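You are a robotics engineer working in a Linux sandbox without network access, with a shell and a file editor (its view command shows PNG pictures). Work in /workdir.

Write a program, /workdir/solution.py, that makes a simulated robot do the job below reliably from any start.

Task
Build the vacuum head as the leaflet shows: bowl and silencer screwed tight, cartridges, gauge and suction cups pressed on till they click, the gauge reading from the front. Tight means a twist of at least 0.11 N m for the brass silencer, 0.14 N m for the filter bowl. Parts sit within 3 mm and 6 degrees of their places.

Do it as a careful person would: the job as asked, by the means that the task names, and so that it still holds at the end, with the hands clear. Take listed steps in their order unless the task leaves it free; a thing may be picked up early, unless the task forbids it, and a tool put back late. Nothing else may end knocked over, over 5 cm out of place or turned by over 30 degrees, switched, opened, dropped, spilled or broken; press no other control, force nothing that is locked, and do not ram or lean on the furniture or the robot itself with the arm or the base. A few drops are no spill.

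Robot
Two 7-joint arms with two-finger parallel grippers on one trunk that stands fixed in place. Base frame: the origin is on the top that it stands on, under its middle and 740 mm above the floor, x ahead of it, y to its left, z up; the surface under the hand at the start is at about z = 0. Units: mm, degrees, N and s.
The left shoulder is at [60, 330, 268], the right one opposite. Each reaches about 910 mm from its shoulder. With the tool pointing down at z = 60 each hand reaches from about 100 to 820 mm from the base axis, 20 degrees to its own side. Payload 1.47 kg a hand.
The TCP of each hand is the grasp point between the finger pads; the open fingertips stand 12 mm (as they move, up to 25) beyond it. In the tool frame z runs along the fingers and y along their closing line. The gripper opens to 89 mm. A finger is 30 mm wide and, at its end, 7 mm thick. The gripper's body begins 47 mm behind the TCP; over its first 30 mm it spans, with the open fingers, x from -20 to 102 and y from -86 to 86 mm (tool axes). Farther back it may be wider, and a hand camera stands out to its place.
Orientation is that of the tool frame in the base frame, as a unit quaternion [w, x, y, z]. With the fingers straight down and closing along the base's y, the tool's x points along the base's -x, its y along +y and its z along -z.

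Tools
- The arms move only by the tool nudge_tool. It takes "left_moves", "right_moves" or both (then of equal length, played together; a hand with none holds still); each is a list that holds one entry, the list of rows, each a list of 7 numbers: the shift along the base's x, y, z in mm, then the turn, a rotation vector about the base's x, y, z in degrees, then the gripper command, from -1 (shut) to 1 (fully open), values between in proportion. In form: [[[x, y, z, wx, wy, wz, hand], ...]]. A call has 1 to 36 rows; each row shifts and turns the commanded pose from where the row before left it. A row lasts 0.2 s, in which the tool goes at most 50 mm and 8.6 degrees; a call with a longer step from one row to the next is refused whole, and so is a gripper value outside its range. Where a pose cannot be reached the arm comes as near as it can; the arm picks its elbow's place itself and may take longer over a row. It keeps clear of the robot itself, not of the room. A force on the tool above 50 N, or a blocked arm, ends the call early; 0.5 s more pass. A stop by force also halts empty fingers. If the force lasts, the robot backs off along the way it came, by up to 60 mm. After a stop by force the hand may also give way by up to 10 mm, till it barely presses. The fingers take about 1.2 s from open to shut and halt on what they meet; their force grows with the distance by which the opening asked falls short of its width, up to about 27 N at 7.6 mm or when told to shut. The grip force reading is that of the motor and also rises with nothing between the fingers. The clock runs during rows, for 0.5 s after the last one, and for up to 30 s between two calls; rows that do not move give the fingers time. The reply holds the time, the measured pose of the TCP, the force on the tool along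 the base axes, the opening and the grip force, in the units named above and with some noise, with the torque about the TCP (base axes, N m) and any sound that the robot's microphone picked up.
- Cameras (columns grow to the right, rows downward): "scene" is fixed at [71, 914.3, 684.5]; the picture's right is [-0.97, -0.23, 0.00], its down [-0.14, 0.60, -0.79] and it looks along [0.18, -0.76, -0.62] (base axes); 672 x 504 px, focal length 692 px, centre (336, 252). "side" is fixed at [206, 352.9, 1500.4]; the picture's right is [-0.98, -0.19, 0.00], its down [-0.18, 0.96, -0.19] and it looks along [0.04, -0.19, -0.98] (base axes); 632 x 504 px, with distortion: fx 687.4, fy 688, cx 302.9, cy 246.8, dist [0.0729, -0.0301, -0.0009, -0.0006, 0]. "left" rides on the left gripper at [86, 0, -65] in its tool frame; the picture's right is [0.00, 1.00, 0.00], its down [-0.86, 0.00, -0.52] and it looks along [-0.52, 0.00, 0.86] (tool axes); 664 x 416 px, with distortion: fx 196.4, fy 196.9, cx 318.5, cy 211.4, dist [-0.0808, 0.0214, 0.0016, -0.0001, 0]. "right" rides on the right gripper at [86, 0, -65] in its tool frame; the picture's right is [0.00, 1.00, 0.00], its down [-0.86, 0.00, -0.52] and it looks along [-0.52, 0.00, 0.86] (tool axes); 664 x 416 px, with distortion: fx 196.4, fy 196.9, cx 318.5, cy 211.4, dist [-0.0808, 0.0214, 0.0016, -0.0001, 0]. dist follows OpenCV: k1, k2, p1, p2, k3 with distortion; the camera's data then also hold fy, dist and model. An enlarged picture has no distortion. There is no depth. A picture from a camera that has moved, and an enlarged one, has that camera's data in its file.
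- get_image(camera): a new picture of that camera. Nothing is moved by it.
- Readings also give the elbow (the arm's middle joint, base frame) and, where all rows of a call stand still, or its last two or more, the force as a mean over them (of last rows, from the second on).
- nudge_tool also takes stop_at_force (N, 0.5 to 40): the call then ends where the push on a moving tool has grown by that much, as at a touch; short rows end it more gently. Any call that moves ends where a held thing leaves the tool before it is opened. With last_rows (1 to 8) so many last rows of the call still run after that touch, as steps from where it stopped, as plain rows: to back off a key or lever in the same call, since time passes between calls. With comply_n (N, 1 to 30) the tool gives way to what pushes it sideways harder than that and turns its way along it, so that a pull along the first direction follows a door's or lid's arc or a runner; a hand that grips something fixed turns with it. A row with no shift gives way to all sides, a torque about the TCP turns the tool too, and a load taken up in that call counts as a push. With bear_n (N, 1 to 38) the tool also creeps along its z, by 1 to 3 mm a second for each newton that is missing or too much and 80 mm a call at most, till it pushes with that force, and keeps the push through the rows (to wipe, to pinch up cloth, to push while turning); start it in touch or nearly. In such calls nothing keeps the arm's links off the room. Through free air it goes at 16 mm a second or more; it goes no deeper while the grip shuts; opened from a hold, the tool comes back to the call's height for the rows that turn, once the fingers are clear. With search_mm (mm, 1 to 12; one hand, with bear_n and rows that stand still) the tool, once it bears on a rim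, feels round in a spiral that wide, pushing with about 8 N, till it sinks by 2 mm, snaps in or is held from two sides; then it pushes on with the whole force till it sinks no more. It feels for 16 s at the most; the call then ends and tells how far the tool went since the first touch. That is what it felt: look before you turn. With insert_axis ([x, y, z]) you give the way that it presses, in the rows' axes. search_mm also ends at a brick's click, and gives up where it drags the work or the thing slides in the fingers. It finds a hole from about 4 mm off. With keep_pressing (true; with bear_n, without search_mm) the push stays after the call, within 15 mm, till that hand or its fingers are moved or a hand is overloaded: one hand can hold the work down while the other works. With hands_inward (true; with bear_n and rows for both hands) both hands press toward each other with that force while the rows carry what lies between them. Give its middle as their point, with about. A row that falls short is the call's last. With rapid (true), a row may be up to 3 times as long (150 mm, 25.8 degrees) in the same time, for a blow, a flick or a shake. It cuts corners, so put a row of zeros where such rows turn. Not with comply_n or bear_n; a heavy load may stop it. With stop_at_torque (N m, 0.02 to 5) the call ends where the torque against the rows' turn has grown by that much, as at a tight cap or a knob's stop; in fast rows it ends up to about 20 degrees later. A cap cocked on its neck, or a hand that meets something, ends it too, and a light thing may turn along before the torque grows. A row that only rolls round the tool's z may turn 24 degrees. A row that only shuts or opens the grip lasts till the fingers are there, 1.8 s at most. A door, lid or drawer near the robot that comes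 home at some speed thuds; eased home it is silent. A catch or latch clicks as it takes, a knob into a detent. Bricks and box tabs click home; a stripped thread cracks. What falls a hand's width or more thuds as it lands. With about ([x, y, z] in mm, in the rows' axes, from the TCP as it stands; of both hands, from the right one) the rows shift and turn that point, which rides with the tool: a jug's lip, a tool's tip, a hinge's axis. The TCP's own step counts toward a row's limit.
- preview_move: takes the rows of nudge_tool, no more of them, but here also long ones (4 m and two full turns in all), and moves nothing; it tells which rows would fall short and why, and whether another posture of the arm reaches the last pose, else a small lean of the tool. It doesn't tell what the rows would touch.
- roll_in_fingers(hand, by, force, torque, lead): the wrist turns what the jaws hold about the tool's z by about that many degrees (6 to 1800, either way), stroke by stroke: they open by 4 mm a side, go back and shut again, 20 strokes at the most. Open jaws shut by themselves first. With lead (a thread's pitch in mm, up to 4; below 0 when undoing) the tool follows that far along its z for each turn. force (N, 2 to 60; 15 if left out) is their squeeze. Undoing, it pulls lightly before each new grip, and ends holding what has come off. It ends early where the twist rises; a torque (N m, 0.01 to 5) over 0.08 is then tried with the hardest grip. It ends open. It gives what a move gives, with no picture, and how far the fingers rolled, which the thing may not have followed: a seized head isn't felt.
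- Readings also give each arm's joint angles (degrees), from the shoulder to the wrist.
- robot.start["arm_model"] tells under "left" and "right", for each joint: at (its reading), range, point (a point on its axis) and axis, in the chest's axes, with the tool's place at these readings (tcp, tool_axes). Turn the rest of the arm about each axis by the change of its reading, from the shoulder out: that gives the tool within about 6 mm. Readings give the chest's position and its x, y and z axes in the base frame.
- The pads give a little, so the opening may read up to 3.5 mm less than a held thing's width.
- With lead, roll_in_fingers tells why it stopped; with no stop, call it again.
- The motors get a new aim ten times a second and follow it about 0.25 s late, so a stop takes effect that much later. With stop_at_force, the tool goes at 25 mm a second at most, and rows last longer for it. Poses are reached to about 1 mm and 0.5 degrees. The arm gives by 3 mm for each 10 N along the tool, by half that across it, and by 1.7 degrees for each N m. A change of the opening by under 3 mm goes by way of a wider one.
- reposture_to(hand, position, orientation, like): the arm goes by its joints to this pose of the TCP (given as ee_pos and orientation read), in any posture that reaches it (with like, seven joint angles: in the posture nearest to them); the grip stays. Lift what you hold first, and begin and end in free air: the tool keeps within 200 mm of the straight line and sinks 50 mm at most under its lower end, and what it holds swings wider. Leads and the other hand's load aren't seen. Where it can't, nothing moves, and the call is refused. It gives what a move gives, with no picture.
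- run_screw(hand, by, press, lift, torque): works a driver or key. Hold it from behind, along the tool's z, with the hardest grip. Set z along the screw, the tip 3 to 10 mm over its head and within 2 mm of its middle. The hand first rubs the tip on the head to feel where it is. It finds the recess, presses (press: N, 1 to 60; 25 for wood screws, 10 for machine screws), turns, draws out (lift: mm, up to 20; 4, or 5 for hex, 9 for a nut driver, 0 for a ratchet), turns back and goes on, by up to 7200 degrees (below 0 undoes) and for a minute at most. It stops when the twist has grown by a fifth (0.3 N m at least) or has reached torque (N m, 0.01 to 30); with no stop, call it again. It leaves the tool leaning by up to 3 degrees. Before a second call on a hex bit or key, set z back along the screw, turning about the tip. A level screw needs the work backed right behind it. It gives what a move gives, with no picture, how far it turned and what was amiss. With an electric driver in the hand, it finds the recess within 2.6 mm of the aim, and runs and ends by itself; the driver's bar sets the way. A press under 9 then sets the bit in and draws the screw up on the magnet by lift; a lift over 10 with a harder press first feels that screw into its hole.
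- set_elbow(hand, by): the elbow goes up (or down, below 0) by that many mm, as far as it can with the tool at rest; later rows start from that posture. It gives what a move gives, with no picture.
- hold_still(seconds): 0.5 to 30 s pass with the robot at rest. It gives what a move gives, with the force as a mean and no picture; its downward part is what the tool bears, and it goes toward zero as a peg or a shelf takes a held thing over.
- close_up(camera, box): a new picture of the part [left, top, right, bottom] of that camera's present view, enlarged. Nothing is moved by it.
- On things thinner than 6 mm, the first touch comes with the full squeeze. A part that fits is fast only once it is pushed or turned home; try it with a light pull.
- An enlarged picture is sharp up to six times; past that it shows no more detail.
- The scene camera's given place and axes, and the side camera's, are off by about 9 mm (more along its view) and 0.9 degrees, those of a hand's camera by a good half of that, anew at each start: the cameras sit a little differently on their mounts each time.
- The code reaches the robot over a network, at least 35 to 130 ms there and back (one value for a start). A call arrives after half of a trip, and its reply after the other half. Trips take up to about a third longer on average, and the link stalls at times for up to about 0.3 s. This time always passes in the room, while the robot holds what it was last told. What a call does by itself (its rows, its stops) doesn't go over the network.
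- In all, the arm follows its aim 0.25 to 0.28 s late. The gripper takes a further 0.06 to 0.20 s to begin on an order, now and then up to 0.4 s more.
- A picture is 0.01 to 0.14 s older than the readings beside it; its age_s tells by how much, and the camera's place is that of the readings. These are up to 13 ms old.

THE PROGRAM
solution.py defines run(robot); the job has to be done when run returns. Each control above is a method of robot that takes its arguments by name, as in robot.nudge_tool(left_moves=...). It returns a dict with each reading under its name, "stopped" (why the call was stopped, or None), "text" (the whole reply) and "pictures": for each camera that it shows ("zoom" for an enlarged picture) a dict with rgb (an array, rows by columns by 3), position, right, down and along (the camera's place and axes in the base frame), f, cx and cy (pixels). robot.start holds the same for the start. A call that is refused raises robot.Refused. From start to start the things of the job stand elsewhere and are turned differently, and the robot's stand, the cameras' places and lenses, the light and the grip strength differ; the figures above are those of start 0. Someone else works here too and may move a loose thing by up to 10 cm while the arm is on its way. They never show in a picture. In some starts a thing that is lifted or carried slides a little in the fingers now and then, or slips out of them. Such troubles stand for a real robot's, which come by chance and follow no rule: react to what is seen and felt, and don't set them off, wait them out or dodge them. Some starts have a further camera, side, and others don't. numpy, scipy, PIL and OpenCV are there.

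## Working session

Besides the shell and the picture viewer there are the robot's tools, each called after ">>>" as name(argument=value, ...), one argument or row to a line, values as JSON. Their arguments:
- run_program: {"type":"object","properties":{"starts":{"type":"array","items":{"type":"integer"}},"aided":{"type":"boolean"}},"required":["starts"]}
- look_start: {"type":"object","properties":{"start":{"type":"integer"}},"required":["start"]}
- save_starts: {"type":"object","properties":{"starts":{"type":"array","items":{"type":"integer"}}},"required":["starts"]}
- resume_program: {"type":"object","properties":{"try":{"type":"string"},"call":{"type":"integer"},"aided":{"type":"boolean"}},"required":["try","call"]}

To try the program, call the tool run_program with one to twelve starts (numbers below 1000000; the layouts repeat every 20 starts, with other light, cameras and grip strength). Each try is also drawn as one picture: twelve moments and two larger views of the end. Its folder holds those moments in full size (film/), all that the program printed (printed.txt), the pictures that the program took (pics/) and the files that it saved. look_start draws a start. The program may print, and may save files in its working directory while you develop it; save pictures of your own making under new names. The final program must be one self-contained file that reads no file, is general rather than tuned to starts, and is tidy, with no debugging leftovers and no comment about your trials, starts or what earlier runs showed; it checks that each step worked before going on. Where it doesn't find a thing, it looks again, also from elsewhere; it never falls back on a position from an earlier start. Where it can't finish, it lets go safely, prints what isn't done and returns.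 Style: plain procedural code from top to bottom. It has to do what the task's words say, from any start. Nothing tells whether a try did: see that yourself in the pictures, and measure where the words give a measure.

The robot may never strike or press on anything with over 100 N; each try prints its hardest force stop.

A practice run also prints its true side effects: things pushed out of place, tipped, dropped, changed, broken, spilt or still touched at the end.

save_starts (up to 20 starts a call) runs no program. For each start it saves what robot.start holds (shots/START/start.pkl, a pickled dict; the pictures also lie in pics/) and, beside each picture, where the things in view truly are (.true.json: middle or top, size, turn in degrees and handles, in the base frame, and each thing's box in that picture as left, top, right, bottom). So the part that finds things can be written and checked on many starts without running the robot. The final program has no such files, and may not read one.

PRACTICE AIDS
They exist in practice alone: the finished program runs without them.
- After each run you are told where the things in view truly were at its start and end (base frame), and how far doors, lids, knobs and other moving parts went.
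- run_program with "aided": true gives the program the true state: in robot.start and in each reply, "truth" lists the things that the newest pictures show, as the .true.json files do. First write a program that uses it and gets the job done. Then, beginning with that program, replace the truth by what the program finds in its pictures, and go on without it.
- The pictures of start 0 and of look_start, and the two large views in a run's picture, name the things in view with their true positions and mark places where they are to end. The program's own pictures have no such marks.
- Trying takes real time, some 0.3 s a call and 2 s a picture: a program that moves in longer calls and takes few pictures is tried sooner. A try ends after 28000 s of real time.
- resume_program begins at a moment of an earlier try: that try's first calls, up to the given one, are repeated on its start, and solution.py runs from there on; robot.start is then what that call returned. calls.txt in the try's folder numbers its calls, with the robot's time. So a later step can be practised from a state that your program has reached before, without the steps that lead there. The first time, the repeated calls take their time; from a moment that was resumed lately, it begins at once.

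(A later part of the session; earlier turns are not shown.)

```bash
cd /workdir; ls; ls src runs; wc -l src/*.py dev.py solution.py; cat build.sh
```

```text
build.sh
cal008.pkl
dev.py
ev008.py
geo.py
lab.py
mont.py
pics
runs
shots
solution.py
src
start0
xlib.py
runs:
002_start2
003_start0
004_start0
005_start0
006_start0
007_start0
008_start11
008_start14
008_start25
008_start42

src:
10_motion.py
20_camera.py
25_edges.py
30_block.py
35_parts.py
40_room.py
45_finding.py
50_travel.py
55_survey.py
60_planning.py
70_handling.py
90_main.py
   237 src/10_motion.py
    76 src/20_camera.py
    95 src/25_edges.py
    79 src/30_block.py
   112 src/35_parts.py
   135 src/40_room.py
   189 src/45_finding.py
    60 src/50_travel.py
    98 src/55_survey.py
   156 src/60_planning.py
   240 src/70_handling.py
    65 src/90_main.py
    56 dev.py
  1598 solution.py
  3196 total
#!/bin/bash
# ./build.sh dev|final
cd /workdir; if [ "$1" = final ]; then cat src/*.py > solution.py; else cat src/*.py dev.py > solution.py; fi; python3 -c "import ast;ast.parse(open('solution.py').read())"; wc -l solution.py
```

```bash
cd /workdir; cat src/10_motion.py src/20_camera.py src/25_edges.py src/30_block.py
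```

```text
"""Builds the vacuum head with two arms, guided by the hand cameras and the wrist force.

Units are mm, degrees and N. A pose is a 4 x 4 matrix in the base frame. A part's own frame
has its origin in the middle of its foot and its z along its axis.
"""
from types import SimpleNamespace

import cv2
import numpy as np
from scipy.ndimage import gaussian_filter1d, map_coordinates
from scipy.optimize import least_squares
from scipy.spatial.transform import Rotation

HANDS = ("left", "right")
SIDE = {"left": 1.0, "right": -1.0}
UP = np.array([0.0, 0.0, 1.0])
FULL_GAP = 89.0

cell = SimpleNamespace()  # the robot, its last reply and all that is known about the table


class Trouble(Exception):
    """A step did not work out; the caller looks again and retries."""


# ---------------------------------------------------------------- geometry

def unit(v):
    return v / np.maximum(np.linalg.norm(v, axis=-1, keepdims=True), 1e-9)


def wrap(angle):
    return (angle + 180.0) % 360.0 - 180.0


def heading(v):
    return np.degrees(np.arctan2(v[1], v[0]))


def level(angle):
    """The level unit vector with this heading."""
    return np.array([np.cos(np.radians(angle)), np.sin(np.radians(angle)), 0.0])


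def frame(origin=(0, 0, 0), yaw=0.0, tilt=0.0):
    """A pose turned by yaw about the vertical, whose z leans by tilt toward its own x."""
    c, s = np.cos(np.radians(yaw)), np.sin(np.radians(yaw))
    ct, st = np.cos(np.radians(tilt)), np.sin(np.radians(tilt))
    return np.array([[c * ct, -s, c * st, origin[0]],
                     [s * ct, c, s * st, origin[1]],
                     [-st, 0.0, ct, origin[2]],
                     [0.0, 0.0, 0.0, 1.0]])


def tool_frame(origin, yaw, pitch=0.0):
    """Fingers down, camera side toward yaw; a positive pitch raises the camera side."""
    return frame(origin, yaw, -pitch) @ np.diag([1.0, -1.0, -1.0, 1.0])


def yaw_and_pitch(tool):
    yaw = heading(-tool[:3, 1]) - 90.0
    return wrap(yaw), np.degrees(np.arctan2(tool[:3, 2] @ level(yaw), -tool[2, 2]))


def apply(pose, points):
    return np.asarray(points, float) @ pose[:3, :3].T + pose[:3, 3]


def shifted(pose, by):
    moved = pose.copy()
    moved[:3, 3] += by
    return moved


def at_height(pose, z):
    return shifted(pose, UP * (z - pose[2, 3]))


def turn_between(a, b):
    return Rotation.from_matrix(b[:3, :3] @ a[:3, :3].T).as_rotvec(degrees=True)


# ---------------------------------------------------------------- arms

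UPPER_ARM, FOREARM, WRIST_OFFSET, WRIST_TO_TCP = 297.7, 351.2, 76.0, 247.0


def finger_reach(gap):
    """How far the fingertips stand beyond the TCP at this opening."""
    return np.sqrt(55.0 ** 2 - (gap / 2 - 9.0) ** 2) - 29.9


def posture(hand, tool):
    """Shoulder-to-wrist distance, last joint's angle and the wrist's place, with the elbow straight up."""
    shoulder, axis = cell.shoulder[hand], tool[:3, 2]
    behind = tool[:3, 3] - WRIST_TO_TCP * axis
    elbow = shoulder + UP * 100.0
    for _ in range(4):
        inward = unit(np.cross(axis, np.cross(elbow - behind, axis)))
        arm = behind + WRIST_OFFSET * inward - shoulder
        span = np.linalg.norm(arm)
        cos = np.clip((UPPER_ARM ** 2 + span ** 2 - FOREARM ** 2) / (2 * UPPER_ARM * span), -1, 1)
        above = unit(np.cross(arm, np.cross(UP, arm)))
        elbow = shoulder + UPPER_ARM * (cos * arm / span + np.sqrt(1 - cos ** 2) * above)
    return span, np.degrees(np.arctan2(inward @ tool[:3, 1], -inward @ tool[:3, 0])), shoulder + arm


def measured(hand):
    w, x, y, z = cell.reply[hand + "_orientation"]
    pose = np.eye(4)
    pose[:3, :3] = Rotation.from_quat([x, y, z, w]).as_matrix()
    pose[:3, 3] = cell.reply[hand + "_ee_pos"]
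    return pose


def finger_gap(hand):
    return cell.reply[hand + "_finger_gap"]


def rows_through(start, poses, gap):
    grip = float(np.clip(2 * gap / FULL_GAP - 1, -1, 1))
    return [[*map(float, b[:3, 3] - a[:3, 3]), *map(float, turn_between(a, b)), grip]
            for a, b in zip([start, *poses], poses)]


def follow(hand, poses, gap=None, **options):
    """Runs the tool through the poses, one to a row. False if it was stopped on the way."""
    if gap is not None:
        cell.gap[hand] = gap
    for first in range(0, len(poses), 36):
        some = poses[first:first + 36]
        rows = rows_through(cell.aim[hand], some, cell.gap[hand])
        cell.reply = cell.robot.nudge_tool(**{hand + "_moves": [rows]}, **options)
        cell.heard += str(cell.reply.get("heard") or "")
        real = measured(hand)
        astray = (np.linalg.norm(real[:3, 3] - some[-1][:3, 3]) > 4.0
                  or np.linalg.norm(turn_between(real, some[-1])) > 2.0)
        stopped = bool(cell.reply["stopped"])
        cell.aim[hand] = real if stopped or astray or "bear_n" in options else some[-1]
        if stopped:
            return False
    return True


def line(start, end, step):
    """Poses along a straight line, with no row longer than step."""
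    shift, turn = end[:3, 3] - start[:3, 3], turn_between(start, end)
    count = int(np.ceil(max(np.linalg.norm(shift) / step, np.linalg.norm(turn) / 6.0, 1e-3)))
    poses = []
    for share in np.arange(1, count + 1) / count:
        pose = shifted(start, share * shift)
        pose[:3, :3] = Rotation.from_rotvec(share * turn, degrees=True).as_matrix() @ start[:3, :3]
        poses.append(pose)
    return poses


def glide(hand, goal, step=25.0, gap=None, **options):
    return follow(hand, line(cell.aim[hand], goal, step), gap, **options)


def settle(hand, goal, within=0.5):
    """Takes up the small error with which the arm reaches a pose."""
    for _ in range(4):
        error = goal[:3, 3] - measured(hand)[:3, 3]
        if np.linalg.norm(error[:2]) < within and abs(error[2]) < 2 * within:
            return
        follow(hand, [shifted(goal, cell.aim[hand][:3, 3] - goal[:3, 3] + 0.7 * np.clip(error, -8, 8))])


def set_gap(hand, gap):
    follow(hand, [cell.aim[hand]], gap)


def crossing(hand, start, end, step):
    """Poses from start to end that keep off the arm's own column and within its wrist's range."""
    (yaw0, pitch0), (yaw1, pitch1) = yaw_and_pitch(start), yaw_and_pitch(end)
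    column = cell.shoulder[hand] * [1, 1, 0]

    def pose_at(share, turn):
        origin = start[:3, 3] + share * (end[:3, 3] - start[:3, 3])
        ends = [np.linalg.norm((p[:3, 3] - column)[:2]) for p in (start, end)]
        least = min(ends[0] + share * (ends[1] - ends[0]), 240.0)
        out = (origin - column) * [1, 1, 0]
        origin = origin + unit(out) * max(least - np.linalg.norm(out), 0.0)
        return tool_frame(origin, yaw0 + share * turn, pitch0 + share * (pitch1 - pitch0))

    def last_joint_after(turn):
        angles = [posture(hand, pose_at(share, turn))[1] for share in np.linspace(0, 1, 13)]
        reading = -SIDE[hand] * cell.reply[hand + "_joint angles"][6]
        here = np.allclose(start[:2], cell.aim[hand][:2])
        return abs((reading + wrap(angles[0] - reading) if here else angles[0]) + wrap(np.diff(angles)).sum())

    short = wrap(yaw1 - yaw0)
    turn = min((short, short - np.copysign(360.0, short)), key=last_joint_after)
    track = np.array([pose_at(share, turn)[:3, 3] for share in np.linspace(0, 1, 13)])
    longest = 12 * np.linalg.norm(np.diff(track, axis=0), axis=1).max()
    count = int(np.ceil(max(longest / step, np.hypot(turn, pitch1 - pitch0) / 7.5, 1e-3)))
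    pace = np.array([0.4] + [1.0] * count + [0.4]) if count > 2 else np.ones(count)
    return [pose_at(share, turn) for share in np.cumsum(pace) / pace.sum()]


def route(hand, start, goal, height, step):
    """Straight up to the height, across, and straight down to the goal."""
    over_start = at_height(start, max(start[2, 3], height))
    over_goal = at_height(goal, max(goal[2, 3], height))
    poses = line(start, over_start, 20.0) if height > start[2, 3] else []
    poses += crossing(hand, over_start, over_goal, step)
    return poses + (line(over_goal, goal, 20.0) if height > goal[2, 3] else [])


def reachable(hand, poses):
    """Asks the robot whether the arm can follow these poses from where it is."""
    some = poses[::-1][::int(np.ceil(len(poses) / 36))][::-1]
    rows = rows_through(cell.aim[hand], some, cell.gap[hand])
    try:
        reply = cell.robot.preview_move(**{hand + "_moves": [rows]})
    except cell.robot.Refused:
        return False
    return "fall short" not in reply["text"]


def connect(robot):
    cell.robot, cell.reply, cell.heard = robot, robot.start, ""
    chest = np.array(robot.start["chest position"])
    cell.shoulder = {hand: chest + robot.start["arm_model"][hand]["point"][1] for hand in HANDS}
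    cell.aim = {hand: measured(hand) for hand in HANDS}
    cell.gap = {hand: FULL_GAP for hand in HANDS}
    cell.holding = {hand: None for hand in HANDS}
    cell.lens = {hand: robot.start["pictures"][hand] for hand in HANDS}
    cell.mount_error = {hand: np.zeros(7) for hand in HANDS}
    cell.camera_in_tool = {hand: np.linalg.inv(measured(hand)) @ view_of(hand, cell.lens[hand]).nominal
                           for hand in HANDS}
    cell.table_colour = {hand: table_colour(view_of(hand, cell.lens[hand])) for hand in HANDS}
    cell.block, cell.block_for, cell.leaflet = None, {}, None
    cell.hand, cell.parts, cell.fitted = "right", [], []


# ---------------------------------------------------------------- cameras

def view_of(hand, picture):
    """A hand camera's picture with the tool's pose at that moment."""
    pose = np.eye(4)
    axes = np.column_stack([picture["right"], picture["down"], picture["along"]])
    pose[:3, :3] = Rotation.from_matrix(axes).as_matrix()
    pose[:3, 3] = picture["position"]
    return SimpleNamespace(hand=hand, rgb=picture["rgb"], nominal=pose, tool=measured(hand),
                           gap=finger_gap(hand), f=picture["f"], dist=picture.get("dist"),
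                           centre=np.array([picture["cx"], picture["cy"]]), cache={})


def camera_pose(view, error=None):
    """The camera's pose with its mounting error (shift, turn, focal length in %) taken out."""
    error = cell.mount_error[view.hand] if error is None else error
    mount = np.eye(4)
    mount[:3, :3] = cv2.Rodrigues(np.radians(error[3:6]))[0]
    mount[:3, 3] = error[:3]
    return view.nominal @ mount, view.f * (1 + error[6] / 100)


def lens_gain(view, flat):
    if view.dist is None:
        return 1.0
    r2 = (flat ** 2).sum(-1, keepdims=True)
    return 1 + view.dist[0] * r2 + view.dist[1] * r2 ** 2


def project(view, points, error=None):
    pose, f = camera_pose(view, error)
    local = (np.asarray(points, float) - pose[:3, 3]) @ pose[:3, :3]
    flat = local[..., :2] / np.maximum(local[..., 2:], 1.0)
    return view.centre + f * flat * lens_gain(view, flat)


def on_plane(view, pixels, z):
    """Where the rays through these pixels meet the level plane at height z."""
    pose, f = camera_pose(view)
    bent = flat = (np.asarray(pixels, float) - view.centre) / f
    for _ in range(0 if view.dist is None else 12):
        flat = bent / lens_gain(view, flat)
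    rays = np.concatenate([flat, np.ones_like(flat[..., :1])], -1) @ pose[:3, :3].T
    return pose[:3, 3] + rays * (z - pose[2, 3]) / np.minimum(rays[..., 2:], -1e-3)


def pixels_per_mm(view, point):
    pose, f = camera_pose(view)
    return f / max((point - pose[:3, 3]) @ pose[:3, 2], 1.0)


def in_picture(view, pixels, margin=1):
    rows, columns = view.rgb.shape[:2]
    return ((pixels >= margin) & (pixels < np.array([columns, rows]) - 1 - margin)).all(-1)


def sample(image, pixels):
    return map_coordinates(image, [pixels[..., 1], pixels[..., 0]], order=1, mode="nearest")


def nearest(image, pixels):
    columns = np.clip(pixels[..., 0] + 0.5, 0, image.shape[1] - 1).astype(int)
    return image[np.clip(pixels[..., 1] + 0.5, 0, image.shape[0] - 1).astype(int), columns]


def look(hand, target, radius):
    """An enlarged picture that holds a ball of this radius round the target."""
    whole = view_of(hand, cell.lens[hand])
    whole.nominal = measured(hand) @ cell.camera_in_tool[hand]
    rows, columns = whole.rgb.shape[:2]
    half = np.clip(radius * pixels_per_mm(whole, target), rows / 12, rows / 2) * np.array([columns / rows, 1])
    middle = np.clip(project(whole, target), half, np.array([columns, rows]) - half)
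    reply = cell.robot.close_up(camera=hand, box=[*map(float, middle - half), *map(float, middle + half)])
    return view_of(hand, reply["pictures"]["zoom"])


# ---------------------------------------------------------------- colours and edges

def log_colour(rgb):
    """Brightness, red over green and blue over green, as logarithms."""
    red, green, blue = np.moveaxis(np.log(np.asarray(rgb, np.float32) + 5.0), -1, 0)
    return np.stack([(red + green + blue) / 3, red - green, blue - green], -1)


def table_colour(view):
    """The commonest warm colour in the picture."""
    colours = log_colour(view.rgb[::3, ::3]).reshape(-1, 3)
    warmth = colours[:, 1] - colours[:, 2]
    return np.median(colours[warmth > np.percentile(warmth, 80) - 0.12], axis=0)


def against_table(view):
    """Each pixel's log colour less that of the table near it, so that the light drops out."""
    colours = log_colour(cv2.GaussianBlur(view.rgb, (0, 0), 0.8)) - cell.table_colour[view.hand]
    small = colours[::4, ::4]
    table = ((np.abs(small) < [0.6, 0.06, 0.07]).all(-1, keepdims=True)).astype(np.float32)
    near = cv2.GaussianBlur(small * table, (0, 0), 12) / (cv2.GaussianBlur(table, (0, 0), 12)[..., None] + 0.05)
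    return colours - cv2.resize(near, colours.shape[1::-1])


def colour_mask(view, name):
    """The pixels that have this colour."""
    if name not in view.cache:
        light, red, blue = np.moveaxis(against_table(view), -1, 0)
        cool, dull = blue - red, (red > -0.25) & (blue < 0.5)
        view.cache.update(
            blue=(blue > 0.45) & (red < -0.2),
            orange=red > 0.28,
            green=(red < -0.25) & (blue < 0.2),
            brass=(cool < -0.12) & (red < 0.28),
            plain=dull & ((cool > 0.07) | (cool > -0.03) & (light < -0.8)),
            metal=dull & (cool > 0.12) & (light > -0.9),
            pale=dull & (cool > 0.035) & (light > -0.6),
            bright=dull & (cool > 0.07) & (light > -0.2),
            dark=dull & (light < -0.55))
    return view.cache[name]


def contrast(view):
    """Brightness and two colour differences, in parts of the table's brightness."""
    if "contrast" not in view.cache:
        red, green, blue = np.moveaxis(view.rgb.astype(np.float32), -1, 0)
        channels = np.stack([(red + green + blue) / 3, 1.5 * (red - green), red + green - 2 * blue])
        view.cache["contrast"] = channels / np.float32(np.exp(cell.table_colour[view.hand][0]))
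    return view.cache["contrast"]


def edge_strength(view, pixels, normals, blur):
    """From 0 to 1: how clearly an edge with that normal runs through each pixel."""
    if ("edges", blur) not in view.cache:
        smooth = np.array([cv2.GaussianBlur(channel, (0, 0), blur) for channel in contrast(view)])
        down, right = np.gradient(smooth * np.float32(2.5 * np.hypot(blur, 1.0)), axis=(1, 2))
        view.cache["edges", blur] = np.dstack([(right * right).sum(0), (right * down).sum(0),
                                               (down * down).sum(0)])
    xx, xy, yy = np.moveaxis(nearest(view.cache["edges", blur], pixels), -1, 0)
    across = xx * normals[..., 0] ** 2 + 2 * xy * normals[..., 0] * normals[..., 1] + yy * normals[..., 1] ** 2
    across, along = np.sqrt(np.abs(across)), np.sqrt(np.abs(xx + yy - across))
    return np.clip((across - 1.5 * along) / (across + 0.05), 0.0, 1.0)


def picture_normals(view, points, tangents):
    """The pixels of points on an outline, and the outline's normals there."""
    pixels = project(view, points)
    along = unit(project(view, points + 0.1 * tangents) - pixels)
    return pixels, along[..., ::-1] * [1, -1]


def nearest_edges(view, pixels, normals, reach):
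    """Along each normal, the strongest edge within about this many pixels, and its weight."""
    steps = np.linspace(-1.0, 1.0, 41) * (reach + 3.0)
    lines = pixels[:, None] + steps[:, None] * normals[:, None]
    spacing = steps[1] - steps[0]
    slopes = [gaussian_filter1d(sample(channel, lines), max(0.9 / spacing, 1.0), order=1, mode="nearest")
              for channel in contrast(view)]
    slope = np.linalg.norm(slopes, axis=0) / spacing
    peaks = (slope[:, 1:-1] >= slope[:, :-2]) & (slope[:, 1:-1] > slope[:, 2:])
    merit = peaks * np.minimum(slope[:, 1:-1], 0.08) * np.exp(-(steps[1:-1] / reach) ** 2)
    rows, best = np.arange(len(pixels)), merit.argmax(1) + 1
    before, peak, after = (slope[rows, best + k] for k in (-1, 0, 1))
    between = np.clip(0.5 * (after - before) / np.maximum(2 * peak - before - after, 1e-9), -0.5, 0.5)
    weight = np.minimum(merit.max(1) / 0.025, 1.0) * in_picture(view, pixels, reach)
    return pixels + (steps[best] + between * spacing)[:, None] * normals, weight


def circle(centre, radius, count):
    """Points and tangents of a level circle."""
    angles = np.arange(count) * 2 * np.pi / count
    spokes = np.column_stack([np.cos(angles), np.sin(angles), np.zeros(count)])
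    return np.asarray(centre, float) + radius * spokes, np.cross(UP, spokes)


# ---------------------------------------------------------------- the block

BLOCK_TOP = 50.0
GREEN_PORTS = ((-32.0, 68.0), (-32.0, 4.0))
GAUGE_PORT, SILENCER_PORT, FILTER_PORT = (-30.0, -64.0), (34.0, -35.0), (30.0, 45.0)
POSTS = ((37.0, 135.0), (-37.0, 135.0), (37.0, -135.0), (-37.0, -135.0))
RINGS = [(port, 13.5) for port in GREEN_PORTS] + [(GAUGE_PORT, 10.5), (SILENCER_PORT, 12.0)]
MOUNT_SPREAD = np.array([4.0, 4.0, 8.0, 0.7, 0.7, 0.7, 0.1])


def block_likeness(view, block):
    """From 0 to 1: a dark top with a light ring round the gauge's port and the filter's."""
    grid = np.array([[x, y, BLOCK_TOP] for x in (-50, 0, 50) for y in (-150, -100, -10, 100, 150)])
    light = contrast(view)[0]
    pixels = project(view, apply(block, grid))
    top = nearest(light, pixels)
    plain = in_picture(view, pixels) & (np.abs(top / np.median(top) - 1) < 0.35) & (top < 0.8)
    rings = []
    for port, radius in ((GAUGE_PORT, 9.0), (FILTER_PORT, 16.0)):
        band = [circle([*port, BLOCK_TOP], radius + wider, 16)[0] for wider in np.arange(-5, 9)]
        rings.append(np.mean(nearest(light, project(view, apply(block, band))).max(0) > 1.4 * np.median(top)))
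    return plain.mean() * np.mean(rings)


def block_in(view):
    """The block's rough pose from its two green rings, with its likeness."""
    green = cv2.dilate(colour_mask(view, "green").astype(np.uint8), np.ones((3, 3)))
    _, _, stats, _ = cv2.connectedComponentsWithStats(green)
    middles = stats[1:, :2] + (stats[1:, 2:4] - 1) / 2
    spots = on_plane(view, middles[stats[1:, 4] >= 20], BLOCK_TOP)
    best = (0.0, None)
    for first in spots:
        for second in spots:
            if abs(np.linalg.norm(first - second) - 64.0) < 8.0:
                block = frame(yaw=heading(first - second) - 90.0)
                block[:2, 3] = ((first + second) / 2 - apply(block, [*np.mean(GREEN_PORTS, 0), 0]))[:2]
                best = max(best, (block_likeness(view, block), block), key=lambda found: found[0])
    return best


def ring_edges(view, block, search, reach):
    """Finds each ring within search mm of its place, and its edge within reach mm of that."""
    found = []
    for port, radius in RINGS:
        points, tangents = circle([*port, BLOCK_TOP], radius, 40)
        pixels, normals = picture_normals(view, apply(block, points), tangents @ block[:3, :3].T)
        scale = pixels_per_mm(view, apply(block, points[0]))
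        shifts = square_of_shifts(search * scale, 1.5)
        match = edge_strength(view, pixels + shifts[:, None], normals, 2.0).mean(1)
        found.append((points, normals, *nearest_edges(view, pixels + shifts[match.argmax()], normals, reach * scale)))
    return [np.concatenate(column) for column in zip(*found)]


def fit_rings(views, block):
    """Sets the camera's mounting error from the rings; gives the block's pose and the share that fits."""
    hand = views[0].hand
    guess = np.r_[cell.mount_error[hand], block[:2, 3], heading(block[:3, 0])]

    def placed(values):
        return frame([*values[7:9], 0.0], values[9])

    def misfit(values):
        return np.concatenate([((project(view, apply(placed(values), points), values[:7]) - edges)
                                * normals).sum(1) * weight for view, (points, normals, edges, weight) in seen]
                              + [values[:7] / MOUNT_SPREAD])

    for search, reach in ((24.0, 2.0), (6.0, 1.5), (0.0, 1.0), (0.0, 1.0)):
        seen = [(view, ring_edges(view, placed(guess), search, reach)) for view in views]
        guess = least_squares(misfit, guess, loss="soft_l1", f_scale=0.4).x
        cell.mount_error[hand] = guess[:7]
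    weights = np.concatenate([edges[3] for _, edges in seen])
    return placed(guess), np.mean(weights * (np.abs(misfit(guess)[:-7]) < 0.8))


def square_of_shifts(reach, step):
    steps = np.arange(-round(reach / step), round(reach / step) + 1) * step
    return np.stack(np.meshgrid(steps, steps), -1).reshape(-1, 2)
```

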